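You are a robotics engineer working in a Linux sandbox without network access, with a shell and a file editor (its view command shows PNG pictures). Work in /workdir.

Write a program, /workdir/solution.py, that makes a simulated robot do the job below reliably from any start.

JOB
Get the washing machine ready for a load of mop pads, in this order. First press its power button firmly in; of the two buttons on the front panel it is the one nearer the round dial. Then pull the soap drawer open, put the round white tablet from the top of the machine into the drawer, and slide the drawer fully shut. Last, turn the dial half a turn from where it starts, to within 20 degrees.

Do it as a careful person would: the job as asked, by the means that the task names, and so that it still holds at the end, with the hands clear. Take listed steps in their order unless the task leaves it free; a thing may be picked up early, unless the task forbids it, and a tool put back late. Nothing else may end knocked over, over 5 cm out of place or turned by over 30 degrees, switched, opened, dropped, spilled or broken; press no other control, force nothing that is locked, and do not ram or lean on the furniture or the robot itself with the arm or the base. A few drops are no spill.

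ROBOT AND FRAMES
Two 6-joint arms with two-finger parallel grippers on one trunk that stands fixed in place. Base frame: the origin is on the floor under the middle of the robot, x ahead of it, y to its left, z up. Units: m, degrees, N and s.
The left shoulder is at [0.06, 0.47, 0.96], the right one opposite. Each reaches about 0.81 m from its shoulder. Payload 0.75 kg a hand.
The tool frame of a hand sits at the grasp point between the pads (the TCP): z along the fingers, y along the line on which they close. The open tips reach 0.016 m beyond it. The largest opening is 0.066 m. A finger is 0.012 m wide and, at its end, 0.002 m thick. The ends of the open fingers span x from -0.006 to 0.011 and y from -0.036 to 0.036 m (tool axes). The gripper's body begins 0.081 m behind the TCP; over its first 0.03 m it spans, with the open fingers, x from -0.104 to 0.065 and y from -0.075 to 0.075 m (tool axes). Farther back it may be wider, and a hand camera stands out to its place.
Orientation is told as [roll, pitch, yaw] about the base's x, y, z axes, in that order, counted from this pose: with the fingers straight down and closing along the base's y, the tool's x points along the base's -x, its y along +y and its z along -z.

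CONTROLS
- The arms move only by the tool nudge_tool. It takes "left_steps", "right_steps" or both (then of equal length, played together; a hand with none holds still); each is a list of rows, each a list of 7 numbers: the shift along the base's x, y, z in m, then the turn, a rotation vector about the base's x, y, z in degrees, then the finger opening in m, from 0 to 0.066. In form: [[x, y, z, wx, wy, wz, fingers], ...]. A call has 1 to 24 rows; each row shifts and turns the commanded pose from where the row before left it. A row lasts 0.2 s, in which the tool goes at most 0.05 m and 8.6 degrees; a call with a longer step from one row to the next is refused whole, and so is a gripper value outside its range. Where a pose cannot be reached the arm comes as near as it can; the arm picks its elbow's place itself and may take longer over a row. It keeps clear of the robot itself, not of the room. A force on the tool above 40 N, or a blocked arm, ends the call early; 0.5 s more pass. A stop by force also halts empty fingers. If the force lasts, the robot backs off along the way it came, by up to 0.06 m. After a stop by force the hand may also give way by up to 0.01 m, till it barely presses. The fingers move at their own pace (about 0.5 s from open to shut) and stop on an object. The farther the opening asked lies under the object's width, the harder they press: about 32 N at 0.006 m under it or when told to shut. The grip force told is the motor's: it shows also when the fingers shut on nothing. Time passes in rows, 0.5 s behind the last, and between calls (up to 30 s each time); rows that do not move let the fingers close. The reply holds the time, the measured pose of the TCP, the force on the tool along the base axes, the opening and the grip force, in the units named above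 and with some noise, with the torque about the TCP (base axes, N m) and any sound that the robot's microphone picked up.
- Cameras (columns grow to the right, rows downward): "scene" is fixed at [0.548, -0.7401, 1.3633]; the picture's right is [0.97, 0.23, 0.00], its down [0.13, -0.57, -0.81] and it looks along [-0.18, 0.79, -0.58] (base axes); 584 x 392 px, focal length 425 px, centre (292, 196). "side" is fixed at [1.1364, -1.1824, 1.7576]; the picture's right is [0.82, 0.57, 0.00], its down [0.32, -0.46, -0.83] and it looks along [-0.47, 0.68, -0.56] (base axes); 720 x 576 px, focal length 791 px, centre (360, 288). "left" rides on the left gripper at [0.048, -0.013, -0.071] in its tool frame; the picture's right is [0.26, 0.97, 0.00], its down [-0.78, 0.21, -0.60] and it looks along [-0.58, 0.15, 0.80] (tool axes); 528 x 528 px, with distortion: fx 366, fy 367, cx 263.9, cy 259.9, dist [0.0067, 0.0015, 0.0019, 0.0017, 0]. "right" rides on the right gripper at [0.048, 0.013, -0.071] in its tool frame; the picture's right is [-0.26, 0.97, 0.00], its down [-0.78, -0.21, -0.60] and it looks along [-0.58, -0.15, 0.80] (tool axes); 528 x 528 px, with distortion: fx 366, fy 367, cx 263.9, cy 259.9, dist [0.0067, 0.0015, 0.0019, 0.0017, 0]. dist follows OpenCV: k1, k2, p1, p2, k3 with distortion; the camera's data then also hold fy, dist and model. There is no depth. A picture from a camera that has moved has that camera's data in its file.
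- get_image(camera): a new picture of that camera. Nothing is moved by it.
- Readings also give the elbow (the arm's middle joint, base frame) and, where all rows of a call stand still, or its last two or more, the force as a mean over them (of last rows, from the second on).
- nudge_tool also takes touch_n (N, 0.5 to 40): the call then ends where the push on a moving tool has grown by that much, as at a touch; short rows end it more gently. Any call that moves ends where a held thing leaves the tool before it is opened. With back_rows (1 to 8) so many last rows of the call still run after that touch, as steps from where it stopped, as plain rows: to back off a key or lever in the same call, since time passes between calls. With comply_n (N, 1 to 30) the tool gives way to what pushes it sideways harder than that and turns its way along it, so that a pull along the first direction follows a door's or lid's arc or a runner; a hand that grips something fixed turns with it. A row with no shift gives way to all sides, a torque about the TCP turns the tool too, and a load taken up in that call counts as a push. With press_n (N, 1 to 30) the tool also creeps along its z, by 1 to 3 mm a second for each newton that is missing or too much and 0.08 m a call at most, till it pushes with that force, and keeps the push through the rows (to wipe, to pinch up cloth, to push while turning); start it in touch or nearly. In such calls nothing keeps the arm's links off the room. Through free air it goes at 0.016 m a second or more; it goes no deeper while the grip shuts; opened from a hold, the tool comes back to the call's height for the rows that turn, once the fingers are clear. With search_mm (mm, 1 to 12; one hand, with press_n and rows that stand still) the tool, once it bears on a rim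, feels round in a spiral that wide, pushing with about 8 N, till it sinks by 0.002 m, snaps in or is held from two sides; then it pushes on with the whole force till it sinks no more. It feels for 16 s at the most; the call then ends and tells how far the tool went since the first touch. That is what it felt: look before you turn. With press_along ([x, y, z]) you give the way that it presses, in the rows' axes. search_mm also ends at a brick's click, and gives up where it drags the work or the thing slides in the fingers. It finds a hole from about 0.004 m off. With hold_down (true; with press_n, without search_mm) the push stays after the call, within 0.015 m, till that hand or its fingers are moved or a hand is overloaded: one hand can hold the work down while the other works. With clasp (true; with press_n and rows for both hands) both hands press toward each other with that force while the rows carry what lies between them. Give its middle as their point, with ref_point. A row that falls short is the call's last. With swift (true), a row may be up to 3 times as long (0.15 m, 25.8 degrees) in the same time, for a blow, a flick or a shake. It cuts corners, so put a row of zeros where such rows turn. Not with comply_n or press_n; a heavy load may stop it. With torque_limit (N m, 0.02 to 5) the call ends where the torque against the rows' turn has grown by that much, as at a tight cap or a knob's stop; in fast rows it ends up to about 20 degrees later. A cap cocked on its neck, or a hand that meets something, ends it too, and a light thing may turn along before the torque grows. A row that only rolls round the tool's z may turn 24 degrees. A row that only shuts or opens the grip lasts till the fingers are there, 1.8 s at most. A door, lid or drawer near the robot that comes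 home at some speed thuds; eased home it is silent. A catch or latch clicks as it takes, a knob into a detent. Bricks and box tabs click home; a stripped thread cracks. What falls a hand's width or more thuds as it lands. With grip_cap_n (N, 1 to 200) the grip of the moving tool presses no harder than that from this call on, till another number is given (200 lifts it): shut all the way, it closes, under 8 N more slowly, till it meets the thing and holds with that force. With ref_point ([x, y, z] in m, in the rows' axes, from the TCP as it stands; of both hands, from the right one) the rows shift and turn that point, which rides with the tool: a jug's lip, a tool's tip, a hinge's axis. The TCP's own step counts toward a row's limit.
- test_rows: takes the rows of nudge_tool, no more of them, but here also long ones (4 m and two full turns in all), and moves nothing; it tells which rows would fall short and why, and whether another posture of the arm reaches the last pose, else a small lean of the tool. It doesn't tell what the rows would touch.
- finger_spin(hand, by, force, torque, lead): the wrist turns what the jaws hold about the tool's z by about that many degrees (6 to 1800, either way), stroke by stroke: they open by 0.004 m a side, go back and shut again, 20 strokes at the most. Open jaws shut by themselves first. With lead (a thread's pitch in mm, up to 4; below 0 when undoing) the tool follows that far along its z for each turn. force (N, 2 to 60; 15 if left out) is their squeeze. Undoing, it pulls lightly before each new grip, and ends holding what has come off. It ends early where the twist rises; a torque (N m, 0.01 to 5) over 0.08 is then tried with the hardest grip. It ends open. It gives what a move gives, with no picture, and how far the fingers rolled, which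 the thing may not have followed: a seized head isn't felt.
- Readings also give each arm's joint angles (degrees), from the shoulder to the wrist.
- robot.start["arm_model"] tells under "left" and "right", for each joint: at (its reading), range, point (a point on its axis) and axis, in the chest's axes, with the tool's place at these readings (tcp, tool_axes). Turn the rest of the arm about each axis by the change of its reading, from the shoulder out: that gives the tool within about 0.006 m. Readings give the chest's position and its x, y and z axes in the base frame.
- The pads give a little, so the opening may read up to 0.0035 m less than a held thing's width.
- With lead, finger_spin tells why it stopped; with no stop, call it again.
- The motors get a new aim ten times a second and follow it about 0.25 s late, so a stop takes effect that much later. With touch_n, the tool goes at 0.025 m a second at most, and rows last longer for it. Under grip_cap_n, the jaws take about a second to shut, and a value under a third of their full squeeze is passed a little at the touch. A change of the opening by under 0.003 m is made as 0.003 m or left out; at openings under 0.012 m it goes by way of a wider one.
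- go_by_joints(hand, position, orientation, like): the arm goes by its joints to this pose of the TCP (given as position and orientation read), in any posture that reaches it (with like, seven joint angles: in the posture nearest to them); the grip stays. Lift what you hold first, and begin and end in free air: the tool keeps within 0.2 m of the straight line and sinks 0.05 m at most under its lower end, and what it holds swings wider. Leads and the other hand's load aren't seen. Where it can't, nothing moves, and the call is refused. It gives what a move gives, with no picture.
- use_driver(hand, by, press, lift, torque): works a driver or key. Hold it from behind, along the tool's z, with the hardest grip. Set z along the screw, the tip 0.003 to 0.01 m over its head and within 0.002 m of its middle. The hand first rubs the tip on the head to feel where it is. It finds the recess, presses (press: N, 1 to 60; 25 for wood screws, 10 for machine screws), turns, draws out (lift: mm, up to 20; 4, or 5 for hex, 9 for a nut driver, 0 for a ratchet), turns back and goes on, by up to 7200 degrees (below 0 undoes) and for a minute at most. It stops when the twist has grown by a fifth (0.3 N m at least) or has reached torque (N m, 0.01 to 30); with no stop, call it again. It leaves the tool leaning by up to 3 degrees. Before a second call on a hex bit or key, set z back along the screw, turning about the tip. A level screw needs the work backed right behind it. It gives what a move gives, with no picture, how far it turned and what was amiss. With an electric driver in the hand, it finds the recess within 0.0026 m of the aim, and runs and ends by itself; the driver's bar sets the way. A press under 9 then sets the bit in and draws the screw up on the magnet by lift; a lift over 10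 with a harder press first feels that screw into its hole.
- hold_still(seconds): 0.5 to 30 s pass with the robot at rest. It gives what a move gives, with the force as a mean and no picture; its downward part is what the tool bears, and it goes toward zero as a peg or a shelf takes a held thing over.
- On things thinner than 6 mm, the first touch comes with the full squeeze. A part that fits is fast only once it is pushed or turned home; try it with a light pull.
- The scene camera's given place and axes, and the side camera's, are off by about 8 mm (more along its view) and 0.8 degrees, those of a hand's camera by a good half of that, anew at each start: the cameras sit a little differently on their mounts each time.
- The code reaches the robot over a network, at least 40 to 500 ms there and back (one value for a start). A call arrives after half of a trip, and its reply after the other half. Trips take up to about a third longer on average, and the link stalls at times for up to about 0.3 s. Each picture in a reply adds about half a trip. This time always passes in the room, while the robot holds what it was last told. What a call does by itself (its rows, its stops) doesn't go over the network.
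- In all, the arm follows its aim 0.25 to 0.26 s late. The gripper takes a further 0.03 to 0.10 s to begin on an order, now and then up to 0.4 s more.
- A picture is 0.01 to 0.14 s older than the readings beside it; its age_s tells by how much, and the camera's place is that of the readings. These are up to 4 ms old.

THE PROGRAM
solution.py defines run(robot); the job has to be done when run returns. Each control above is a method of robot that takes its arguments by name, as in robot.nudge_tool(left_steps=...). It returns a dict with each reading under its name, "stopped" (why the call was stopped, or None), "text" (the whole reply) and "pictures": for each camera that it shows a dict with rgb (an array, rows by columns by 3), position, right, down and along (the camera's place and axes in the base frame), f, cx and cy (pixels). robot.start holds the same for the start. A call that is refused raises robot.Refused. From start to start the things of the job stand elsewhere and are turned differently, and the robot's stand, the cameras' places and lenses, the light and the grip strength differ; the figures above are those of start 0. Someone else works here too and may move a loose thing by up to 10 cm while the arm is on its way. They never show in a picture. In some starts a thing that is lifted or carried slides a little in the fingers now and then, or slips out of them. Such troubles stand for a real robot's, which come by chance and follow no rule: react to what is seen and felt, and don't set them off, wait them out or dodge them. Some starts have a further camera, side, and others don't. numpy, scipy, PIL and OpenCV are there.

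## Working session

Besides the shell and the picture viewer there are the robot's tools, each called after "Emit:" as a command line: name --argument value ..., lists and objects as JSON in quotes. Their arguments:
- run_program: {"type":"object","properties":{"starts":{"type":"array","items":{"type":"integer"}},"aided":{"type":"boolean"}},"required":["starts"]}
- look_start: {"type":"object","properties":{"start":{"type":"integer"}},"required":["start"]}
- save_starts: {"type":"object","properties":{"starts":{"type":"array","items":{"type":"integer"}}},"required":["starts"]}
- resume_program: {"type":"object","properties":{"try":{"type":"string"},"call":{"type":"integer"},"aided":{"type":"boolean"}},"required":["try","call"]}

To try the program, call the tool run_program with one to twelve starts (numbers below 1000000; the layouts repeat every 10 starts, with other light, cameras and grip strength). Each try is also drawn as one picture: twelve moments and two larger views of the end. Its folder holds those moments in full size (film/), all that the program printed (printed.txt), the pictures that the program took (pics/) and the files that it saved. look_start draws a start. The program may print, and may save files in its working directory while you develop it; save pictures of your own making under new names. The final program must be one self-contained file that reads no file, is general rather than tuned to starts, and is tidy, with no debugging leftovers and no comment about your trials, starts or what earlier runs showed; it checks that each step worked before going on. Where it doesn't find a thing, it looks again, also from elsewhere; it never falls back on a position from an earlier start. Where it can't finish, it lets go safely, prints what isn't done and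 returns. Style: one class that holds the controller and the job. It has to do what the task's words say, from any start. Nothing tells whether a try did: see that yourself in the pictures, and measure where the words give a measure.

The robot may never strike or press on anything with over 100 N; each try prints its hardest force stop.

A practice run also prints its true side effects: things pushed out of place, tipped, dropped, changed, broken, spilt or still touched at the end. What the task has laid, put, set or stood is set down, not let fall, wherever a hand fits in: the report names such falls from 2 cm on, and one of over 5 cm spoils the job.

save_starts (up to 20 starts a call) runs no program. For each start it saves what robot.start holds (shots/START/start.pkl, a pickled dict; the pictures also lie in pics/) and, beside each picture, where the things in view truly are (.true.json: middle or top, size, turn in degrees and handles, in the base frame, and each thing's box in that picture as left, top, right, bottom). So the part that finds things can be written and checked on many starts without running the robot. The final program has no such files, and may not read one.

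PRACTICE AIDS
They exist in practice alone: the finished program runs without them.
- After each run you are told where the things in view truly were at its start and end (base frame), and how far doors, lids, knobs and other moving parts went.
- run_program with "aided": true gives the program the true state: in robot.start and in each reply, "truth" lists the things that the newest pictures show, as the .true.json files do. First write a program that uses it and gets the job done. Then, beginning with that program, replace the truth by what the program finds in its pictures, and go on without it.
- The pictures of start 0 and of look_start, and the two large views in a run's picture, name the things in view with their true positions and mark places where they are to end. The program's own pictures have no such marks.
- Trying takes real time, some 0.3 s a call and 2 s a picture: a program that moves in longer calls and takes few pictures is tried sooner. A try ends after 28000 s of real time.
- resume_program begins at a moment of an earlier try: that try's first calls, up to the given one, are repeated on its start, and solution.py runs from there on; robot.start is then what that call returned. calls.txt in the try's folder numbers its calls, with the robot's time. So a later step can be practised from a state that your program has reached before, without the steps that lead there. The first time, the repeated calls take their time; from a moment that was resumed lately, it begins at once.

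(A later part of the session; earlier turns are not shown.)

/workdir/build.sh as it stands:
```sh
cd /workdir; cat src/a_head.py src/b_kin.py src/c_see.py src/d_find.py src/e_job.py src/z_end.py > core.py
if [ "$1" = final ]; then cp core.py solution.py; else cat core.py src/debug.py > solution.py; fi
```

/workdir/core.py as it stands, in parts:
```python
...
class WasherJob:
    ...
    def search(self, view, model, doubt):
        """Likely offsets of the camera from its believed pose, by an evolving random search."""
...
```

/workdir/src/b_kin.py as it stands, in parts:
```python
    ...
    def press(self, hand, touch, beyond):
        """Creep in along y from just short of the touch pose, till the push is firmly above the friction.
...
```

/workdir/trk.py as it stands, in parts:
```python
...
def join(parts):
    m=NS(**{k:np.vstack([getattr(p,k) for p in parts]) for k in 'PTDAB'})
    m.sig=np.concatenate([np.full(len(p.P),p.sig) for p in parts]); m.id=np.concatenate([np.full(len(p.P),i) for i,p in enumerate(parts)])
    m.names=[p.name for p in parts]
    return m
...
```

Emit:
run_program --starts '[52,53,55,78]'

```text
start 52: the program ran to its end; ended at 91 s after 76 calls; force stops 0; side effects: none; picture: runs/024_start52/film.png
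truly, at the start (base frame, m): washing machine power button middle [0.717, -0.202, 0.76], slid to -0.0 (shut 0.0, open 0.002); washing machine soap drawer middle [0.539, 0.094, 0.77], slid to 0.0 (shut 0.0, open 0.2); laundry tablet middle [0.668, -0.115, 0.86], turned 176.0 degrees; washing machine program dial middle [0.601, -0.099, 0.776], turned to -0.0 degrees (shut 0.0, open 315.0)
truly, at the end (base frame, m): washing machine power button middle [0.717, -0.202, 0.76], slid to -0.0 (shut 0.0, open 0.002); washing machine soap drawer middle [0.539, 0.094, 0.77], slid to 0.0 (shut 0.0, open 0.2); laundry tablet middle [0.668, -0.115, 0.86], turned 176.0 degrees; washing machine program dial middle [0.601, -0.099, 0.776], turned to -0.0 degrees (shut 0.0, open 315.0); washing machine start button middle [0.791, -0.277, 0.76], slid to -0.0 (shut 0.0, open 0.002); tablet tray middle [0.874, -0.096, 0.862], turned -135.0 degrees; washing machine door middle [0.612, -0.098, 0.442], turned to 0.0 degrees (shut 0.0, open 130.0)
truly, parts that move: washing machine power button slides from 0 (shut) to 2 (open) mm: -0 at the start, -0 to 2 on the way, -0 at the end; washing machine soap drawer slides from 0 (shut) to 200 (open) mm: 0 at the start, 0 to 0 on the way, 0 at the end; washing machine program dial turns from 0 (shut) to 315 (open) degrees: -0 at the start, -0 to -0 on the way, -0 at the end; washing machine start button slides from 0 (shut) to 2 (open) mm: -0 at the start, -0 to -0 on the way, -0 at the end; washing machine door turns from 0 (shut) to 130 (open) degrees: 0 at the start, 0 to 0 on the way, 0 at the end
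lit True
lit False
lit True
calls 76 views 13 clock 90 cpu 14

start 53: the program ran to its end; ended at 124 s after 87 calls; force stops 0; side effects: none; picture: runs/024_start53/film.png
truly, at the start (base frame, m): washing machine power button middle [0.681, -0.238, 0.76], slid to -0.0 (shut 0.0, open 0.002); washing machine soap drawer middle [0.503, 0.058, 0.77], slid to 0.0 (shut 0.0, open 0.2); laundry tablet middle [0.655, -0.152, 0.86], turned -57.0 degrees; washing machine program dial middle [0.566, -0.134, 0.776], turned to -0.0 degrees (shut 0.0, open 315.0)
truly, at the end (base frame, m): washing machine power button middle [0.681, -0.238, 0.76], slid to -0.0 (shut 0.0, open 0.002); washing machine soap drawer middle [0.503, 0.058, 0.77], slid to 0.0 (shut 0.0, open 0.2); laundry tablet middle [0.655, -0.152, 0.86], turned -57.0 degrees; washing machine program dial middle [0.566, -0.134, 0.776], turned to -0.0 degrees (shut 0.0, open 315.0); washing machine start button middle [0.756, -0.312, 0.76], slid to -0.0 (shut 0.0, open 0.002); tablet tray middle [0.829, -0.076, 0.862], turned -135.0 degrees; washing machine door middle [0.577, -0.133, 0.442], turned to 0.0 degrees (shut 0.0, open 130.0)
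truly, parts that move: washing machine power button slides from 0 (shut) to 2 (open) mm: -0 at the start, -0 to 2 on the way, -0 at the end; washing machine soap drawer slides from 0 (shut) to 200 (open) mm: 0 at the start, 0 to 0 on the way, 0 at the end; washing machine program dial turns from 0 (shut) to 315 (open) degrees: -0 at the start, -0 to -0 on the way, -0 at the end; washing machine start button slides from 0 (shut) to 2 (open) mm: -0 at the start, -0 to -0 on the way, -0 at the end; washing machine door turns from 0 (shut) to 130 (open) degrees: 0 at the start, 0 to 0 on the way, 0 at the end
lit True
lit False
lit True
calls 87 views 13 clock 123 cpu 14

start 55: the program ran to its end; ended at 91 s after 76 calls; force stops 0; side effects: none; picture: runs/024_start55/film.png
truly, at the start (base frame, m): washing machine power button middle [0.717, -0.202, 0.76], slid to -0.0 (shut 0.0, open 0.002); washing machine soap drawer middle [0.539, 0.094, 0.77], slid to 0.0 (shut 0.0, open 0.2); laundry tablet middle [0.612, 0.115, 0.86], turned 121.0 degrees; washing machine program dial middle [0.602, -0.098, 0.776], turned to -0.0 degrees (shut 0.0, open 315.0)
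truly, at the end (base frame, m): washing machine power button middle [0.717, -0.202, 0.76], slid to -0.0 (shut 0.0, open 0.002); washing machine soap drawer middle [0.539, 0.094, 0.77], slid to 0.0 (shut 0.0, open 0.2); laundry tablet middle [0.612, 0.115, 0.86], turned 121.0 degrees; washing machine program dial middle [0.602, -0.098, 0.776], turned to -0.0 degrees (shut 0.0, open 315.0); washing machine start button middle [0.791, -0.277, 0.76], slid to -0.0 (shut 0.0, open 0.002); washing machine door middle [0.612, -0.098, 0.442], turned to 0.0 degrees (shut 0.0, open 130.0)
truly, parts that move: washing machine power button slides from 0 (shut) to 2 (open) mm: -0 at the start, -0 to 2 on the way, -0 at the end; washing machine soap drawer slides from 0 (shut) to 200 (open) mm: 0 at the start, 0 to 0 on the way, 0 at the end; washing machine program dial turns from 0 (shut) to 315 (open) degrees: -0 at the start, -0 to -0 on the way, -0 at the end; washing machine start button slides from 0 (shut) to 2 (open) mm: -0 at the start, -0 to -0 on the way, -0 at the end; washing machine door turns from 0 (shut) to 130 (open) degrees: 0 at the start, 0 to 0 on the way, 0 at the end
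lit True
lit False
lit True
calls 76 views 13 clock 91 cpu 14

start 78: the program ran to its end; ended at 96 s after 83 calls; force stops 0; side effects: none; picture: runs/024_start78/film.png
truly, at the start (base frame, m): washing machine power button middle [0.664, -0.2, 0.76], slid to -0.0 (shut 0.0, open 0.002); washing machine soap drawer middle [0.747, 0.136, 0.77], slid to 0.0 (shut 0.0, open 0.2); laundry tablet middle [0.692, -0.215, 0.86], turned -149.0 degrees; washing machine program dial middle [0.656, -0.045, 0.776], turned to -0.0 degrees (shut 0.0, open 315.0)
truly, at the end (base frame, m): washing machine power button middle [0.664, -0.2, 0.76], slid to -0.0 (shut 0.0, open 0.002); washing machine soap drawer middle [0.747, 0.136, 0.77], slid to 0.0 (shut 0.0, open 0.2); laundry tablet middle [0.692, -0.215, 0.86], turned -149.0 degrees; washing machine program dial middle [0.656, -0.045, 0.776], turned to -0.0 degrees (shut 0.0, open 315.0); washing machine start button middle [0.664, -0.305, 0.76], slid to -0.0 (shut 0.0, open 0.002); tablet tray middle [0.85, -0.279, 0.862], turned -180.0 degrees; washing machine door middle [0.663, -0.052, 0.442], turned to 0.0 degrees (shut 0.0, open 130.0)
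truly, parts that move: washing machine power button slides from 0 (shut) to 2 (open) mm: -0 at the start, -0 to 2 on the way, -0 at the end; washing machine soap drawer slides from 0 (shut) to 200 (open) mm: 0 at the start, 0 to 0 on the way, 0 at the end; washing machine program dial turns from 0 (shut) to 315 (open) degrees: -0 at the start, -0 to -0 on the way, -0 at the end; washing machine start button slides from 0 (shut) to 2 (open) mm: -0 at the start, -0 to -0 on the way, -0 at the end; washing machine door turns from 0 (shut) to 130 (open) degrees: 0 at the start, 0 to 0 on the way, 0 at the end
lit True
lit False
lit True
calls 83 views 13 clock 96 cpu 14
```

```bash
cd /workdir && cat > pr.py <<'EOF'
import sys,re,glob
for f in sorted(glob.glob('runs/%s_*/log.txt'%sys.argv[1])):
    print(f); out=None
    for l in open(f):
        if ' press(' in ' '+l:
            if out: print('  ',' '.join(out))
            m=re.search(r'\[\[(.*?)\]',l); t=[float(x) for x in m.group(1).split()]; out=[]
        elif 'creep' in l:
            p=[float(x) for x in re.search(r'\[\[(.*?)\]',l).group(1).split()]; F=[float(x) for x in re.search(r'F\[(.*?)\]',l).group(1).split()]
            out.append('%.1f(%.0f,%.0f)%.0f%s%s'%(p[1]-t[1],p[0]-t[0],p[2]-t[2],-F[1],'*' if 'click' in l else '','!' if 'False' in l else ''))
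    if out: print('  ',' '.join(out))
EOF
python pr.py 024
```

```text
runs/024_start52/log.txt
   -8.6(1,-1)17 -7.3(1,-2)16 -6.6(0,-1)17 -5.0(0,-1)18 -3.8(0,-1)16 -2.2(0,-1)16 -0.7(1,-1)17 0.3(0,-1)18 1.2(0,-1)19 1.6(0,-1)19 3.5(1,-1)22* 3.6(1,-1)24
   -8.5(0,0)16 -7.8(0,0)16 -6.6(-1,0)17 -4.8(-1,0)16 -3.9(-1,0)16 -2.9(-1,0)17 -0.9(-0,-0)17 0.4(-2,-0)17 1.7(-1,-0)18 3.1(-1,-1)21* 3.5(-1,-1)24
   -8.5(-0,-1)16 -7.4(-1,-1)16 -6.7(-1,-1)16 -5.3(-2,-1)16 -3.0(-1,-1)16 -2.9(-1,-1)15 -2.4(-1,-1)17 -0.8(-0,-2)16 0.9(0,-1)17 1.8(0,-1)18 2.9(0,-2)19* 3.6(0,-2)20 4.1(0,-2)29
runs/024_start53/log.txt
   -9.1(1,1)14 -7.6(0,1)14 -6.6(1,1)14 -5.2(0,0)14 -4.6(0,-1)14 -3.5(0,-0)15 -2.2(0,-0)14 -1.4(1,-0)14 0.3(0,-0)14 1.5(0,-0)14 3.1(0,-0)15 3.6(1,-0)15* 3.8(0,-1)16 4.2(1,-1)16 4.6(1,-0)17 4.8(1,-0)19 5.1(1,-1)26
   -9.7(0,-0)14 -7.5(-0,0)13 -6.7(-0,-0)13 -4.6(1,0)15 -3.6(0,-0)13 -2.9(0,-0)13 -2.3(1,-0)15 -1.1(0,-0)15 0.4(0,-0)13 1.3(0,-0)14 2.7(0,-1)15 3.3(0,-1)15 3.9(0,-1)16* 4.5(0,-1)19 4.7(0,-2)22
   -9.4(-0,-1)13 -8.1(0,-0)13 -6.6(1,-1)14 -5.2(0,-1)14 -4.5(1,-2)14 -2.3(1,-2)14 -1.4(1,-1)14 -0.5(1,-1)14 0.8(1,-1)12 1.8(1,-1)14 2.6(1,-1)15 4.3(1,-1)17* 4.5(1,-1)15 4.7(1,-1)19 4.8(1,-1)19 4.9(1,-1)21
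runs/024_start55/log.txt
   -8.6(0,-0)17 -8.4(0,-0)17 -7.0(1,0)19 -5.3(-1,-1)18 -3.8(-0,-0)18 -2.0(-1,-1)18 -0.7(-1,-0)18 1.2(0,-0)20 1.5(-0,-0)18 2.6(0,-0)21* 2.8(0,-0)19 3.3(0,-0)27
   -9.1(0,0)18 -7.1(-0,-0)18 -5.3(0,-1)18 -4.0(0,-1)18 -2.4(-0,-2)18 -0.7(-1,-1)16 0.2(-0,-1)18 0.6(-1,-1)18 1.1(-0,-1)19 2.3(-0,-2)21* 2.7(0,-2)20 3.2(0,-2)23 3.7(1,-2)34
   -8.2(-2,-1)18 -7.2(-1,-0)18 -5.7(-0,-2)18 -4.1(-1,-2)18 -3.7(-1,-2)18 -2.3(-0,-2)17 -0.6(-1,-1)19 -0.2(-1,-1)18 0.8(-2,-0)18 1.7(-1,-0)21* 1.9(-1,-0)19 2.9(-1,-0)22 3.4(-1,-1)32
runs/024_start78/log.txt
   -8.6(-0,0)13 -7.9(-1,0)13 -6.5(0,0)13 -4.8(-0,0)13 -3.2(-0,1)13 -2.5(-1,0)13 -1.3(-1,1)14 0.1(-1,0)13 1.3(-1,-0)13 2.0(0,-1)13 3.1(-0,-1)14 4.4(-1,-1)16* 4.5(-1,-1)14 4.8(-1,-1)19 4.9(-1,-1)20 5.2(-0,-1)26
   -8.1(1,0)12 -7.2(-0,0)12 -6.1(0,0)12 -4.4(-0,0)12 -3.2(0,0)13 -2.9(-0,0)12 -1.1(0,1)13 -0.1(0,0)13 1.0(-0,1)12 2.1(-1,-0)13 2.9(-1,-0)15 4.7(-1,-1)18* 4.8(-1,-1)18 4.9(-1,-1)16 5.0(-1,-1)22
   -9.2(-0,0)13 -7.8(0,-1)13 -6.7(-0,-1)13 -5.4(0,-0)13 -4.3(-0,-0)12 -3.0(0,-0)13 -1.7(0,-0)14 -0.7(1,-0)13 0.4(0,-1)13 1.7(0,-1)14 3.0(0,-0)15 4.6(-0,-1)16* 4.7(-0,-1)15 5.1(-0,-1)20 4.9(-0,-1)23
```

```bash
cd /workdir && export OMP_NUM_THREADS=1 && sh build.sh && python dry.py 40 0.08 2 | tail -8; awk 'length>120' core.py; python -c "import solution"; rm -rf src_v3; cp -r src src_v3
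```

```text
[  0.615  -0.086 -45.709] tab[0.121 0.069] seed 12: ok strokes 1 calls 71 route 0.8s vias 4 cpu 3 ['draw True']
[  0.668  -0.045 -90.627] tab[0.099 0.022] seed 18: ok strokes 8 calls 132 route 0.6s vias 2 cpu 20 ['handover']
[  0.572  -0.132 -44.905] tab[0.111 0.125] seed 21: ok strokes 1 calls 67 route 0.3s vias 3 cpu 2 ['draw True']
[  0.585  -0.125 -45.228] tab[-0.063  0.366] seed 26: FAIL load_tablet: no arm can reach the tablet strokes 0 calls 24 route 0.3s vias 3 cpu 1 
[  0.656  -0.041 -90.079] tab[0.236 0.022] seed 28: ok strokes 8 calls 137 route 0.6s vias 3 cpu 20 ['handover']
[  0.576  -0.131 -44.139] tab[-0.078  0.391] seed 36: ok strokes 1 calls 71 route 0.9s vias 3 cpu 2 ['draw True']
[  0.664  -0.045 -90.159] tab[0.091 0.04 ] seed 38: ok strokes 6 calls 119 route 0.7s vias 3 cpu 16 ['handover']
39 of 40
```

Emit:
run_program --starts '[60,61,62,63,64,65,66,67,88,69,98,72]'

```text
start 60: the program ran to its end; ended at 204 s after 143 calls; force stops 0; side effects: none; picture: runs/025_start60/film.png
truly, at the start (base frame, m): washing machine power button middle [0.681, -0.238, 0.76], slid to -0.0 (shut 0.0, open 0.002); washing machine soap drawer middle [0.503, 0.059, 0.77], slid to 0.0 (shut 0.0, open 0.2); laundry tablet middle [0.506, 0.108, 0.86], turned 102.0 degrees; washing machine program dial middle [0.566, -0.134, 0.776], turned to -0.0 degrees (shut 0.0, open 315.0); tablet tray middle [0.668, 0.039, 0.862], turned -135.0 degrees
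truly, at the end (base frame, m): washing machine power button middle [0.681, -0.238, 0.76], slid to -0.0 (shut 0.0, open 0.002); washing machine soap drawer middle [0.503, 0.059, 0.77], slid to -0.0 (shut 0.0, open 0.2); laundry tablet middle [0.485, 0.094, 0.751], turned -30.0 degrees; washing machine program dial middle [0.566, -0.134, 0.776], turned to 180.0 degrees (shut 0.0, open 315.0)
truly, parts that move: washing machine power button slides from 0 (shut) to 2 (open) mm: -0 at the start, -0 to 2 on the way, -0 at the end; washing machine soap drawer slides from 0 (shut) to 200 (open) mm: 0 at the start, 0 to 188.6 on the way, -0 at the end; washing machine program dial turns from 0 (shut) to 315 (open) degrees: -0 at the start, -0 to 180 on the way, 180 at the end; washing machine start button slides from 0 (shut) to 2 (open) mm: -0 at the start, -0 to -0 on the way, -0 at the end; washing machine door turns from 0 (shut) to 130 (open) degrees: 0 at the start, 0 to 0 on the way, 0 at the end
Done: find the machine.
Done: press the power button.
Done: open the soap drawer.
Done: put the tablet into the drawer.
Done: shut the drawer.
Done: turn the dial half a turn.
calls 143 views 25 clock 204 cpu 24

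start 61: the program ran to its end; ended at 193 s after 134 calls; force stops 0; side effects: none; picture: runs/025_start61/film.png
truly, at the start (base frame, m): washing machine power button middle [0.681, -0.238, 0.76], slid to -0.0 (shut 0.0, open 0.002); washing machine soap drawer middle [0.503, 0.058, 0.77], slid to 0.0 (shut 0.0, open 0.2); laundry tablet middle [0.707, -0.187, 0.86], turned 64.0 degrees; washing machine program dial middle [0.566, -0.134, 0.776], turned to -0.0 degrees (shut 0.0, open 315.0)
truly, at the end (base frame, m): washing machine power button middle [0.681, -0.238, 0.76], slid to -0.0 (shut 0.0, open 0.002); washing machine soap drawer middle [0.503, 0.058, 0.77], slid to -0.0 (shut 0.0, open 0.2); laundry tablet middle [0.485, 0.1, 0.751], turned 5.0 degrees; washing machine program dial middle [0.566, -0.134, 0.776], turned to 179.4 degrees (shut 0.0, open 315.0)
truly, parts that move: washing machine power button slides from 0 (shut) to 2 (open) mm: -0 at the start, -0 to 2 on the way, -0 at the end; washing machine soap drawer slides from 0 (shut) to 200 (open) mm: 0 at the start, 0 to 187.3 on the way, -0 at the end; washing machine program dial turns from 0 (shut) to 315 (open) degrees: -0 at the start, -0 to 179.4 on the way, 179.4 at the end; washing machine start button slides from 0 (shut) to 2 (open) mm: -0 at the start, -0 to -0 on the way, -0 at the end; washing machine door turns from 0 (shut) to 130 (open) degrees: 0 at the start, 0 to 0 on the way, 0 at the end
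Done: find the machine.
Done: press the power button.
Done: open the soap drawer.
Done: put the tablet into the drawer.
Done: shut the drawer.
Done: turn the dial half a turn.
calls 134 views 25 clock 193 cpu 25

start 62: the program ran to its end; ended at 199 s after 158 calls; force stops 0; side effects: none; picture: runs/025_start62/film.png
truly, at the start (base frame, m): washing machine power button middle [0.717, -0.202, 0.76], slid to -0.0 (shut 0.0, open 0.002); washing machine soap drawer middle [0.539, 0.094, 0.77], slid to 0.0 (shut 0.0, open 0.2); laundry tablet middle [0.668, -0.115, 0.86], turned 176.0 degrees; washing machine program dial middle [0.602, -0.098, 0.776], turned to -0.0 degrees (shut 0.0, open 315.0)
truly, at the end (base frame, m): washing machine power button middle [0.717, -0.202, 0.76], slid to -0.0 (shut 0.0, open 0.002); washing machine soap drawer middle [0.405, -0.04, 0.77], slid to 0.1889 (shut 0.0, open 0.2); laundry tablet middle [0.668, -0.115, 0.86], turned 176.0 degrees; washing machine program dial middle [0.602, -0.098, 0.776], turned to -0.0 degrees (shut 0.0, open 315.0)
truly, parts that move: washing machine power button slides from 0 (shut) to 2 (open) mm: -0 at the start, -0 to 2 on the way, -0 at the end; washing machine soap drawer slides from 0 (shut) to 200 (open) mm: 0 at the start, 0 to 189 on the way, 188.9 at the end; washing machine program dial turns from 0 (shut) to 315 (open) degrees: -0 at the start, -0 to -0 on the way, -0 at the end; washing machine start button slides from 0 (shut) to 2 (open) mm: -0 at the start, -0 to -0 on the way, -0 at the end; washing machine door turns from 0 (shut) to 130 (open) degrees: 0 at the start, 0 to 0 on the way, 0 at the end
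Done: find the machine.
Done: press the power button.
Done: open the soap drawer.
Stopped: the tablet does not get into the drawer. Not done: put the tablet into the drawer, shut the drawer, turn the dial half a turn.
calls 158 views 70 clock 198 cpu 50

start 63: the program ran to its end; ended at 204 s after 139 calls; force stops 0; side effects: none; picture: runs/025_start63/film.png
truly, at the start (base frame, m): washing machine power button middle [0.681, -0.238, 0.76], slid to -0.0 (shut 0.0, open 0.002); washing machine soap drawer middle [0.503, 0.058, 0.77], slid to 0.0 (shut 0.0, open 0.2); laundry tablet middle [0.655, -0.152, 0.86], turned -57.0 degrees; washing machine program dial middle [0.566, -0.134, 0.776], turned to -0.0 degrees (shut 0.0, open 315.0)
truly, at the end (base frame, m): washing machine power button middle [0.681, -0.238, 0.76], slid to -0.0 (shut 0.0, open 0.002); washing machine soap drawer middle [0.503, 0.058, 0.77], slid to -0.0 (shut 0.0, open 0.2); laundry tablet middle [0.485, 0.097, 0.751], turned -113.0 degrees; washing machine program dial middle [0.566, -0.134, 0.776], turned to 179.6 degrees (shut 0.0, open 315.0)
truly, parts that move: washing machine power button slides from 0 (shut) to 2 (open) mm: -0 at the start, -0 to 2 on the way, -0 at the end; washing machine soap drawer slides from 0 (shut) to 200 (open) mm: 0 at the start, 0 to 187.4 on the way, -0 at the end; washing machine program dial turns from 0 (shut) to 315 (open) degrees: -0 at the start, -0 to 179.6 on the way, 179.6 at the end; washing machine start button slides from 0 (shut) to 2 (open) mm: -0 at the start, -0 to -0 on the way, -0 at the end; washing machine door turns from 0 (shut) to 130 (open) degrees: 0 at the start, 0 to 0 on the way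, 0 at the end
Done: find the machine.
Done: press the power button.
Done: open the soap drawer.
Done: put the tablet into the drawer.
Done: shut the drawer.
Done: turn the dial half a turn.
calls 139 views 25 clock 204 cpu 25

start 64: the program ran to its end; ended at 206 s after 132 calls; force stops 0; side effects: none; picture: runs/025_start64/film.png
truly, at the start (base frame, m): washing machine power button middle [0.681, -0.238, 0.76], slid to -0.0 (shut 0.0, open 0.002); washing machine soap drawer middle [0.503, 0.059, 0.77], slid to 0.0 (shut 0.0, open 0.2); laundry tablet middle [0.603, -0.124, 0.86], turned 54.0 degrees; washing machine program dial middle [0.566, -0.134, 0.776], turned to -0.0 degrees (shut 0.0, open 315.0)
truly, at the end (base frame, m): washing machine power button middle [0.681, -0.238, 0.76], slid to -0.0 (shut 0.0, open 0.002); washing machine soap drawer middle [0.503, 0.059, 0.77], slid to -0.0 (shut 0.0, open 0.2); laundry tablet middle [0.483, 0.101, 0.751], turned -177.0 degrees; washing machine program dial middle [0.566, -0.134, 0.776], turned to 179.6 degrees (shut 0.0, open 315.0)
truly, parts that move: washing machine power button slides from 0 (shut) to 2 (open) mm: -0 at the start, -0 to 2 on the way, -0 at the end; washing machine soap drawer slides from 0 (shut) to 200 (open) mm: 0 at the start, 0 to 187 on the way, -0 at the end; washing machine program dial turns from 0 (shut) to 315 (open) degrees: -0 at the start, -0 to 179.6 on the way, 179.6 at the end; washing machine start button slides from 0 (shut) to 2 (open) mm: -0 at the start, -0 to -0 on the way, -0 at the end; washing machine door turns from 0 (shut) to 130 (open) degrees: 0 at the start, 0 to 0 on the way, 0 at the end
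Done: find the machine.
Done: press the power button.
Done: open the soap drawer.
Done: put the tablet into the drawer.
Done: shut the drawer.
Done: turn the dial half a turn.
calls 132 views 25 clock 206 cpu 27

start 65: the program ran to its end; ended at 280 s after 146 calls; force stops 0; side effects: none; picture: runs/025_start65/film.png
truly, at the start (base frame, m): washing machine power button middle [0.717, -0.202, 0.76], slid to -0.0 (shut 0.0, open 0.002); washing machine soap drawer middle [0.539, 0.094, 0.77], slid to 0.0 (shut 0.0, open 0.2); laundry tablet middle [0.612, 0.115, 0.86], turned 121.0 degrees; washing machine program dial middle [0.602, -0.098, 0.776], turned to -0.0 degrees (shut 0.0, open 315.0)
truly, at the end (base frame, m): washing machine soap drawer middle [0.539, 0.094, 0.77], slid to -0.0 (shut 0.0, open 0.2); laundry tablet middle [0.52, 0.133, 0.751], turned 145.0 degrees; washing machine program dial middle [0.602, -0.098, 0.776], turned to 179.5 degrees (shut 0.0, open 315.0)
truly, parts that move: washing machine power button slides from 0 (shut) to 2 (open) mm: -0 at the start, -0 to 2 on the way, -0 at the end; washing machine soap drawer slides from 0 (shut) to 200 (open) mm: 0 at the start, 0 to 186.9 on the way, -0 at the end; washing machine program dial turns from 0 (shut) to 315 (open) degrees: -0 at the start, -0 to 179.7 on the way, 179.5 at the end; washing machine start button slides from 0 (shut) to 2 (open) mm: -0 at the start, -0 to -0 on the way, -0 at the end; washing machine door turns from 0 (shut) to 130 (open) degrees: 0 at the start, 0 to 0 on the way, 0 at the end
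Done: find the machine.
Done: press the power button.
Done: open the soap drawer.
Done: put the tablet into the drawer.
Done: shut the drawer.
Done: turn the dial half a turn.
calls 146 views 27 clock 280 cpu 27

start 66: the program ran to its end; ended at 226 s after 155 calls; force stops 0; side effects: none; picture: runs/025_start66/film.png
truly, at the start (base frame, m): washing machine power button middle [0.681, -0.238, 0.76], slid to -0.0 (shut 0.0, open 0.002); washing machine soap drawer middle [0.503, 0.058, 0.77], slid to 0.0 (shut 0.0, open 0.2); laundry tablet middle [0.719, 0.207, 0.86], turned -167.0 degrees; washing machine program dial middle [0.566, -0.134, 0.776], turned to -0.0 degrees (shut 0.0, open 315.0)
truly, at the end (base frame, m): washing machine soap drawer middle [0.503, 0.058, 0.77], slid to -0.0 (shut 0.0, open 0.2); laundry tablet middle [0.483, 0.094, 0.751], turned -178.0 degrees; washing machine program dial middle [0.566, -0.134, 0.776], turned to -0.0 degrees (shut 0.0, open 315.0)
truly, parts that move: washing machine power button slides from 0 (shut) to 2 (open) mm: -0 at the start, -0 to 2 on the way, -0 at the end; washing machine soap drawer slides from 0 (shut) to 200 (open) mm: 0 at the start, 0 to 186.8 on the way, -0 at the end; washing machine program dial turns from 0 (shut) to 315 (open) degrees: -0 at the start, -0 to -0 on the way, -0 at the end; washing machine start button slides from 0 (shut) to 2 (open) mm: -0 at the start, -0 to -0 on the way, -0 at the end; washing machine door turns from 0 (shut) to 130 (open) degrees: 0 at the start, 0 to 0 on the way, 0 at the end
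Done: find the machine.
Done: press the power button.
Done: open the soap drawer.
Done: put the tablet into the drawer.
Done: shut the drawer.
Stopped: the dial's mark is not seen. Not done: turn the dial half a turn.
calls 155 views 34 clock 226 cpu 30

start 67: the program ran to its end; ended at 237 s after 146 calls; force stops 0; side effects: none; picture: runs/025_start67/film.png
truly, at the start (base frame, m): washing machine power button middle [0.681, -0.238, 0.76], slid to -0.0 (shut 0.0, open 0.002); washing machine soap drawer middle [0.503, 0.059, 0.77], slid to 0.0 (shut 0.0, open 0.2); laundry tablet middle [0.441, 0.105, 0.86], turned 170.0 degrees; washing machine program dial middle [0.566, -0.134, 0.776], turned to -0.0 degrees (shut 0.0, open 315.0); tablet tray middle [0.681, 0.026, 0.862], turned -135.0 degrees
truly, at the end (base frame, m): washing machine power button middle [0.681, -0.238, 0.76], slid to -0.0 (shut 0.0, open 0.002); washing machine soap drawer middle [0.503, 0.059, 0.77], slid to -0.0 (shut 0.0, open 0.2); laundry tablet middle [0.485, 0.096, 0.751], turned -141.0 degrees; washing machine program dial middle [0.566, -0.134, 0.776], turned to 180.0 degrees (shut 0.0, open 315.0)
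truly, parts that move: washing machine power button slides from 0 (shut) to 2 (open) mm: -0 at the start, -0 to 2 on the way, -0 at the end; washing machine soap drawer slides from 0 (shut) to 200 (open) mm: 0 at the start, 0 to 187 on the way, -0 at the end; washing machine program dial turns from 0 (shut) to 315 (open) degrees: -0 at the start, -0 to 180 on the way, 180 at the end; washing machine start button slides from 0 (shut) to 2 (open) mm: -0 at the start, -0 to -0 on the way, -0 at the end; washing machine door turns from 0 (shut) to 130 (open) degrees: 0 at the start, 0 to 0 on the way, 0 at the end
Done: find the machine.
Done: press the power button.
Done: open the soap drawer.
Done: put the tablet into the drawer.
Done: shut the drawer.
Done: turn the dial half a turn.
calls 146 views 27 clock 237 cpu 26

start 88: the program ran to its end; ended at 360 s after 241 calls; force stops 0; side effects: none; picture: runs/025_start88/film.png
truly, at the start (base frame, m): washing machine power button middle [0.664, -0.2, 0.76], slid to -0.0 (shut 0.0, open 0.002); washing machine soap drawer middle [0.747, 0.136, 0.77], slid to 0.0 (shut 0.0, open 0.2); laundry tablet middle [0.692, -0.215, 0.86], turned -149.0 degrees; washing machine program dial middle [0.656, -0.045, 0.776], turned to -0.0 degrees (shut 0.0, open 315.0); washing machine start button middle [0.664, -0.305, 0.76], slid to -0.0 (shut 0.0, open 0.002)
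truly, at the end (base frame, m): washing machine power button middle [0.664, -0.2, 0.76], slid to -0.0 (shut 0.0, open 0.002); washing machine soap drawer middle [0.747, 0.136, 0.77], slid to -0.0 (shut 0.0, open 0.2); laundry tablet middle [0.761, 0.168, 0.751], turned -27.0 degrees; washing machine program dial middle [0.656, -0.045, 0.776], turned to 180.0 degrees (shut 0.0, open 315.0)
truly, parts that move: washing machine power button slides from 0 (shut) to 2 (open) mm: -0 at the start, -0 to 2 on the way, -0 at the end; washing machine soap drawer slides from 0 (shut) to 200 (open) mm: 0 at the start, 0 to 187.2 on the way, -0 at the end; washing machine program dial turns from 0 (shut) to 315 (open) degrees: -0 at the start, -0 to 181.9 on the way, 180 at the end; washing machine start button slides from 0 (shut) to 2 (open) mm: -0 at the start, -0 to -0 on the way, -0 at the end; washing machine door turns from 0 (shut) to 130 (open) degrees: 0 at the start, 0 to 0 on the way, 0 at the end
Done: find the machine.
Done: press the power button.
Done: open the soap drawer.
Done: put the tablet into the drawer.
Done: shut the drawer.
Done: turn the dial half a turn.
calls 241 views 45 clock 360 cpu 48

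start 69: the program ran to its end; ended at 239 s after 136 calls; force stops 0; side effects: none; picture: runs/025_start69/film.png
truly, at the start (base frame, m): washing machine power button middle [0.681, -0.238, 0.76], slid to -0.0 (shut 0.0, open 0.002); washing machine soap drawer middle [0.503, 0.058, 0.77], slid to 0.0 (shut 0.0, open 0.2); laundry tablet middle [0.563, 0.13, 0.86], turned -155.0 degrees; washing machine program dial middle [0.566, -0.134, 0.776], turned to -0.0 degrees (shut 0.0, open 315.0)
truly, at the end (base frame, m): washing machine power button middle [0.681, -0.238, 0.76], slid to -0.0 (shut 0.0, open 0.002); washing machine soap drawer middle [0.503, 0.058, 0.77], slid to -0.0 (shut 0.0, open 0.2); laundry tablet middle [0.488, 0.094, 0.751], turned 59.0 degrees; washing machine program dial middle [0.566, -0.134, 0.776], turned to 179.3 degrees (shut 0.0, open 315.0)
truly, parts that move: washing machine power button slides from 0 (shut) to 2 (open) mm: -0 at the start, -0 to 2 on the way, -0 at the end; washing machine soap drawer slides from 0 (shut) to 200 (open) mm: 0 at the start, 0 to 186.3 on the way, -0 at the end; washing machine program dial turns from 0 (shut) to 315 (open) degrees: -0 at the start, -0 to 179.3 on the way, 179.3 at the end; washing machine start button slides from 0 (shut) to 2 (open) mm: -0 at the start, -0 to -0 on the way, -0 at the end; washing machine door turns from 0 (shut) to 130 (open) degrees: 0 at the start, 0 to 0 on the way, 0 at the end
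Done: find the machine.
Done: press the power button.
Done: open the soap drawer.
Done: put the tablet into the drawer.
Done: shut the drawer.
Done: turn the dial half a turn.
calls 136 views 25 clock 239 cpu 24

start 98: the program ran to its end; ended at 380 s after 239 calls; force stops 0; side effects: none; picture: runs/025_start98/film.png
truly, at the start (base frame, m): washing machine power button middle [0.664, -0.2, 0.76], slid to -0.0 (shut 0.0, open 0.002); washing machine soap drawer middle [0.747, 0.136, 0.77], slid to 0.0 (shut 0.0, open 0.2); laundry tablet middle [0.692, -0.215, 0.86], turned -149.0 degrees; washing machine program dial middle [0.656, -0.045, 0.776], turned to -0.0 degrees (shut 0.0, open 315.0)
truly, at the end (base frame, m): washing machine power button middle [0.664, -0.2, 0.76], slid to -0.0 (shut 0.0, open 0.002); washing machine soap drawer middle [0.747, 0.136, 0.77], slid to -0.0 (shut 0.0, open 0.2); laundry tablet middle [0.763, 0.172, 0.751], turned -27.0 degrees; washing machine program dial middle [0.656, -0.045, 0.776], turned to 180.2 degrees (shut 0.0, open 315.0)
truly, parts that move: washing machine power button slides from 0 (shut) to 2 (open) mm: -0 at the start, -0 to 2 on the way, -0 at the end; washing machine soap drawer slides from 0 (shut) to 200 (open) mm: 0 at the start, 0 to 188.9 on the way, -0 at the end; washing machine program dial turns from 0 (shut) to 315 (open) degrees: -0 at the start, -0 to 181.6 on the way, 180.2 at the end; washing machine start button slides from 0 (shut) to 2 (open) mm: -0 at the start, -0 to -0 on the way, -0 at the end; washing machine door turns from 0 (shut) to 130 (open) degrees: 0 at the start, 0 to 0 on the way, 0 at the end
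Done: find the machine.
Done: press the power button.
Done: open the soap drawer.
Done: put the tablet into the drawer.
Done: shut the drawer.
Done: turn the dial half a turn.
calls 239 views 45 clock 380 cpu 48

start 72: the program ran to its end; ended at 198 s after 140 calls; force stops 0; side effects: none; picture: runs/025_start72/film.png
truly, at the start (base frame, m): washing machine power button middle [0.717, -0.202, 0.76], slid to -0.0 (shut 0.0, open 0.002); washing machine soap drawer middle [0.539, 0.094, 0.77], slid to 0.0 (shut 0.0, open 0.2); laundry tablet middle [0.668, -0.115, 0.86], turned 176.0 degrees; washing machine program dial middle [0.601, -0.099, 0.776], turned to -0.0 degrees (shut 0.0, open 315.0)
truly, at the end (base frame, m): washing machine power button middle [0.717, -0.202, 0.76], slid to -0.0 (shut 0.0, open 0.002); washing machine soap drawer middle [0.539, 0.094, 0.77], slid to -0.0 (shut 0.0, open 0.2); laundry tablet middle [0.522, 0.134, 0.751], turned -79.0 degrees; washing machine program dial middle [0.601, -0.099, 0.776], turned to 179.8 degrees (shut 0.0, open 315.0)
truly, parts that move: washing machine power button slides from 0 (shut) to 2 (open) mm: -0 at the start, -0 to 2 on the way, -0 at the end; washing machine soap drawer slides from 0 (shut) to 200 (open) mm: 0 at the start, 0 to 186.4 on the way, -0 at the end; washing machine program dial turns from 0 (shut) to 315 (open) degrees: -0 at the start, -0 to 179.8 on the way, 179.8 at the end; washing machine start button slides from 0 (shut) to 2 (open) mm: -0 at the start, -0 to -0 on the way, -0 at the end; washing machine door turns from 0 (shut) to 130 (open) degrees: 0 at the start, 0 to 0 on the way, 0 at the end
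Done: find the machine.
Done: press the power button.
Done: open the soap drawer.
Done: put the tablet into the drawer.
Done: shut the drawer.
Done: turn the dial half a turn.
calls 140 views 31 clock 198 cpu 28
```

```bash
cd /workdir; awk '/^load_tablet/{f=1} f' runs/025_start62/log.txt | grep -v "survey_lid" | cut -c1-250 | sed -n 1,42p; echo; awk '/^turn_dial/{f=1} f' runs/025_start66/log.txt | cut -c1-200 | sed -n 1,30p
```

```text
load_tablet() t=92
  pick_tablet() t=92
    find_tablet() t=92
        register(view10) -> True share 0.93 len 2219 ch [-0.6  0.6  0.1] [  8.7 -10.2  -0.2]
        register(view11) -> True share 0.91 len 2850 ch [ 0. -0. -0.] [-0.1  0.2 -0.1] err [ 0.6  0.1 -0.2 -1.2 -0.9  1.4] [-7.  7.  1.]
        register(view12) -> True share 0.99 len 470 ch [0.9 0.4 0.1] [-3.   3.3 -1.6] err [-0.4 -0.5 -0.4  2.3 -0.9 -0.6] [1. 1. 2.]
        register(view13) -> True share 0.78 len 2008 ch [ 0.3  0.2 -0.2] [-0.   4.8 -3.7]
        spot_tablet((view10,view11,view12,view13), 0.8500, (-0.3000,0), (0.3000,0.5520)) -> [0.058 0.026 0.858] side 1.27 [ 58.1  25.7 858.3]; scene 1.05 [ 56.4  25.2 859.8]; side 0.54 [248.4 141.9 859. ]; right 0.48 [-230.2  415.5  860.1];
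    plan_tablet() -> plan(right b1 ease1.00 worth0.59 [[ 55.9  20.7 869.2] y-23 p49 r0] q[ 31.  56.  46. -10.  39.  15.]) 
    go_to(plan(right b1 ease1.00 worth0.59 [[ 55.9  20.7 869.2] y-23 p49 r0] q[ 31.  56.  46. -10.  39.  15.])) t=92
      go_by_joints(right, [ 32.153  38.75   64.345 -10.838  38.136  16.724]) -> True at [[ 36.3 -25.8 938. ] y-23 p49 r0] F[ -3.6 -19.9   0.6] w0.0660   #64 dq[-0.1  0.   0.1  0.2  0.5 -0.1]
    sight_tablet(right) t=98
      register(view14) -> True share 0.81 len 1210 ch [-0.1 -0.3 -0.2] [ 3.5 -0.7  0.5] err [ 0.3  0.1 -0.4 -1.4 -0.7  1.2] [-7.  7.  1.]
      spot_tablet((view14), 0.8500, (-0.3000,0), (0.3000,0.5520)) -> [0.056 0.024 0.86 ] right 1.21 [ 56.3  23.9 860.3]; right 0.65 [153.1 290.  860. ]; right 0.59 [223.2 285.6 860.8]; right 0.58 [293.2 253.6 859.3];
    = True 
    glide(right, [[ 43.9  -5.2 915.3] y-23 p49 r0]) -> True at [[ 43.9  -3.7 915.5] y-23 p49 r0] F[ -5.3 -21.1  -0.4] w0.0660   #66
    sight_tablet(right) t=100
      register(view15) -> True share 0.84 len 1003 ch [ 0.  0. -0.] [ 0.6  0.5 -0.2] err [ 0.3  0.1 -0.4 -1.4 -0.8  1.2] [-7.  7.  1.]
      spot_tablet((view15), 0.8500, (-0.3000,0), (0.3000,0.5520)) -> None right 0.7 [159.3 293.1 860.4]; right 0.66 [ 59.4  27.  860.3]; right 0.62 [141.6 155.7 860.8]; right 0.48 [203.3 154.2 859.5];
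    = False 
    glide(right, [[ 36.6 -24.6 939.8] y-23 p49 r0]) -> True at [[ 37.  -24.5 937.6] y-23 p49 r0] F[ 6.  26.5 -1.6] w0.0660   #68
  pick_tablet() t=103
    find_tablet() t=103
        register(view16) -> True share 0.90 len 2136 ch [-0.6  0.6  0.1] [  8.  -10.3   0.6]
        register(view17) -> True share 0.81 len 1163 ch [ 0.   0.1 -0.1] [ 0.7  0.3 -0.2] err [ 0.2  0.2 -0.5 -1.4 -0.8  1.2] [-6.  7.  1.]
        register(view18) -> True share 0.99 len 471 ch [ 0.1 -0.  -0.1] [-0.7  0.8 -1.1] err [-0.4 -0.5 -0.3  2.3 -1.1 -0.7] [0. 2. 2.]
        register(view19) -> True share 0.64 len 1659 ch [ 0.3  0.2 -0.2] [-0.8  5.1 -4.7]
        spot_tablet((view16,view17,view18,view19), 0.8500, (-0.3000,0), (0.3000,0.5520)) -> [0.057 0.024 0.86 ] right 1.21 [ 57.2  23.9 860.4]; side 1.21 [ 60.2  24.1 861. ]; scene 0.66 [ 56.4  25.1 859.3]; right 0.65 [179.4 287.5 859.9];
    plan_tablet() -> plan(right b1 ease1.00 worth0.59 [[ 55.1  18.9 871.3] y-23 p49 r0] q[ 32.  55.  48. -10.  39.  15.]) 
    go_to(plan(right b1 ease1.00 worth0.59 [[ 55.1  18.9 871.3] y-23 p49 r0] q[ 32.  55.  48. -10.  39.  15.])) t=103
      go_by_joints(right, [ 32.599  38.017  65.277 -10.801  37.946  17.015]) -> True at [[ 35.6 -26.3 939.5] y-23 p49 r-0] F[ 5.4 23.2 -3.2] w0.0660   #73 dq[ 0.   0.3 -0.2  0.   0.3 -0. ]
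    sight_tablet(right) t=108
      register(view20) -> True share 0.81 len 1181 ch [ 0.  0. -0.] [ 0.4  0.2 -0.1] err [ 0.2  0.2 -0.5 -1.3 -0.8  1.2] [-6.  6.  1.]
      spot_tablet((view20), 0.8500, (-0.3000,0), (0.3000,0.5520)) -> [0.058 0.024 0.86 ] right 1.22 [ 57.6  24.2 860.2]; right 0.65 [176.2 288.1 859.7]; right 0.57 [219.3 285.4 859.9]; right 0.56 [291.3 247.7 860.3];
    = True 
    glide(right, [[ 45.2  -4.9 915.2] y-23 p49 r0]) -> True at [[ 45.8  -6.2 916.3] y-23 p49 r0] F[ -6.1 -23.9  -1.1] w0.0660   #75
    sight_tablet(right) t=110
      register(view21) -> True share 0.83 len 1061 ch [0. 0. 0.] [ 0.2  0.3 -0.4] err [ 0.2  0.2 -0.5 -1.3 -0.8  1.3] [-6.  6.  1.]
      spot_tablet((view21), 0.8500, (-0.3000,0), (0.3000,0.5520)) -> None right 0.74 [ 59.4  26.8 860.2]; right 0.71 [177.3 291.7 860.1]; right 0.63 [294.8 207.3 861.5]; right 0.61 [144.  157.4 859.8];
    = False 
    glide(right, [[ 35.8 -26.4 941.9] y-23 p49 r0]) -> True at [[ 34.1 -26.9 939.5] y-23 p49 r0] F[ 6.8 25.1 -1.8] w0.0660   #77
  pick_tablet() t=113

turn_dial() t=204
  plan_stroke(180) -> plan(right b1 ease1.00 worth0.93 [[  0.  -21.5 776. ] y-0 p-0 r15] q[  28.   61.   98.  160.   68. -156.]) 
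  close_in(plan(right b1 ease1.00 worth0.93 [[  0.  -21.5 776. ] y-0 p-0 r15] q[  28.   61.   98.  160.   68. -156.])) t=204
    go_to(plan(right b1 ease1.00 worth0.93 [[  0.  -21.5 776. ] y-0 p-0 r15] q[  28.   61.   98.  160.   68. -156.])) t=204
      go_by_joints(right, [   4.986   54.617  134.536  150.675   61.758 -169.   ]) -> True at [[  64.1 -260.6  680.9] y-10 p34 r14] F[4.4 6.9 2.5] w0.0660   #142 dq[ 0.  -0.  -0.5 -0.1  0.   0.2]
      go_by_joints(right, [  23.528   57.579  117.072  156.729   83.217 -160.565]) -> True at [[   1.2 -110.7  777. ] y0 p0 r15] F[-1.3 -6.2 10.7] w0.0660   #143 dq[-0.2 -0.3 -0.2 -0.3 -0.7 -0.2]
    register(view29) -> True share 0.82 len 1697 ch [-1.6  0.5 -0.3] [-1.  -4.7 -4.8] err [-0.3 -0.   0.5  1.7  0.6 -2.1] [ 0. -3.  3.]
    glide(right, [[  0.  -61.5 776. ] y-0 p-0 r15]) -> True at [[  0.8 -60.8 777.1] y0 p0 r15] F[ -3.2 -10.7  10.1] w0.0660   #145
    register(view30) -> True share 0.91 len 1816 ch [-0.2  0.  -0. ] [0.4 0.5 0. ] err [-0.3 -0.1  0.5  1.7  0.5 -2.1] [ 1. -3.  3.]
  = view30 
  register(view31) -> True share 0.91 len 1819 ch [-0.1 -0.  -0. ] [-0.   0.2  0. ] err [-0.3 -0.1  0.5  1.7  0.4 -2.1] [ 1. -3.  3.]
  pointer_angle(view31) -> None 
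  glide(right, [[  1.2 -85.1 777.1] y0 p0 r15]) -> True at [[  1.4 -84.3 774.1] y0 p0 r15] F[  2.7  10.1 -15.6] w0.0660   #148
  register(view32) -> True share 0.91 len 1813 ch [ 0.  0. -0.] [0.1 0.1 0.1] err [-0.3 -0.1  0.5  1.7  0.4 -2.1] [ 1. -3.  3.]
  pointer_angle(view32) -> None 
  glide(right, [[   1.5 -109.3  774.4] y0 p0 r15]) -> True at [[   1.8 -108.   774. ] y-0 p0 r15] F[  3.    8.2 -15.6] w0.0660   #150
  register(view33) -> True share 0.87 len 1800 ch [-0.  0.  0.] [-0.2 -0.3  0.1] err [-0.3 -0.1  0.6  1.7  0.4 -2.1] [ 1. -2.  3.]
  pointer_angle(view33) -> None 
  glide(right, [[   1.6 -133.2  774.2] y-0 p0 r15]) -> True at [[   2.4 -132.7  774.1] y-0 p0 r15] F[  1.6   7.9 -16.6] w0.0660   #152
  Traceback (most recent call last):
  File "solution.py", line 1662, in g
    try: return f(self, *a)
                ~^^^^^^^^^^
  File "solution.py", line 1495, in turn_dial
    start = self.read_dial(hand)
  File "solution.py", line 1485, in read_dial
    raise RuntimeError("the dial's mark is not seen")
RuntimeError: the dial's mark is not seen

clear_hands() t=221
```

```bash
cd /workdir && cat sn.py; ls runs/025_start62 | grep t.jpg | head -5; python - <<'EOF'
import cv2,numpy as np,glob
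ims=[cv2.imread(f) for f in ('runs/025_start62/ov_014t.jpg','runs/025_start62/ov_015.jpg','runs/025_start62/ov_021t.jpg','runs/025_start66/ov_031.jpg','runs/025_start66/ov_033.jpg','runs/025_start65/ov_025.jpg')]
cv2.imwrite('/tmp/m.png',np.vstack([np.hstack(ims[k:k+3]) for k in (0,3)]))
EOF
```

```text
import pickle,glob,cv2,copy,numpy as np
from types import SimpleNamespace as Bag
np.set_printoptions(precision=3,suppress=True,linewidth=200)
_C={}
def snaps(run):
    if run not in _C: _C[run]=pickle.load(open(f'runs/{run}/snap.pkl','rb'))
    return _C[run]
def at(S,run,n,view=True):
    """job as it stood when picture n was taken, and that view"""
    sn=snaps(run)[n]; rd=dict(sn['reading']); rd['pictures']={s['camera']:None for s in snaps(run)[:4]}
    j=S.WasherJob(Bag(start=rd)); vars(j).update(copy.deepcopy(sn['state']))
    if not view: return j
    p=dict(sn['picture']); p['rgb']=cv2.imdecode(np.frombuffer(p['rgb'],np.uint8),1)
    v=j.view(sn['camera'],p); v.n=n; v.truth=sn['truth']
    return j,v
ov_002t.jpg
ov_014t.jpg
ov_015t.jpg
ov_017t.jpg
ov_020t.jpg
```

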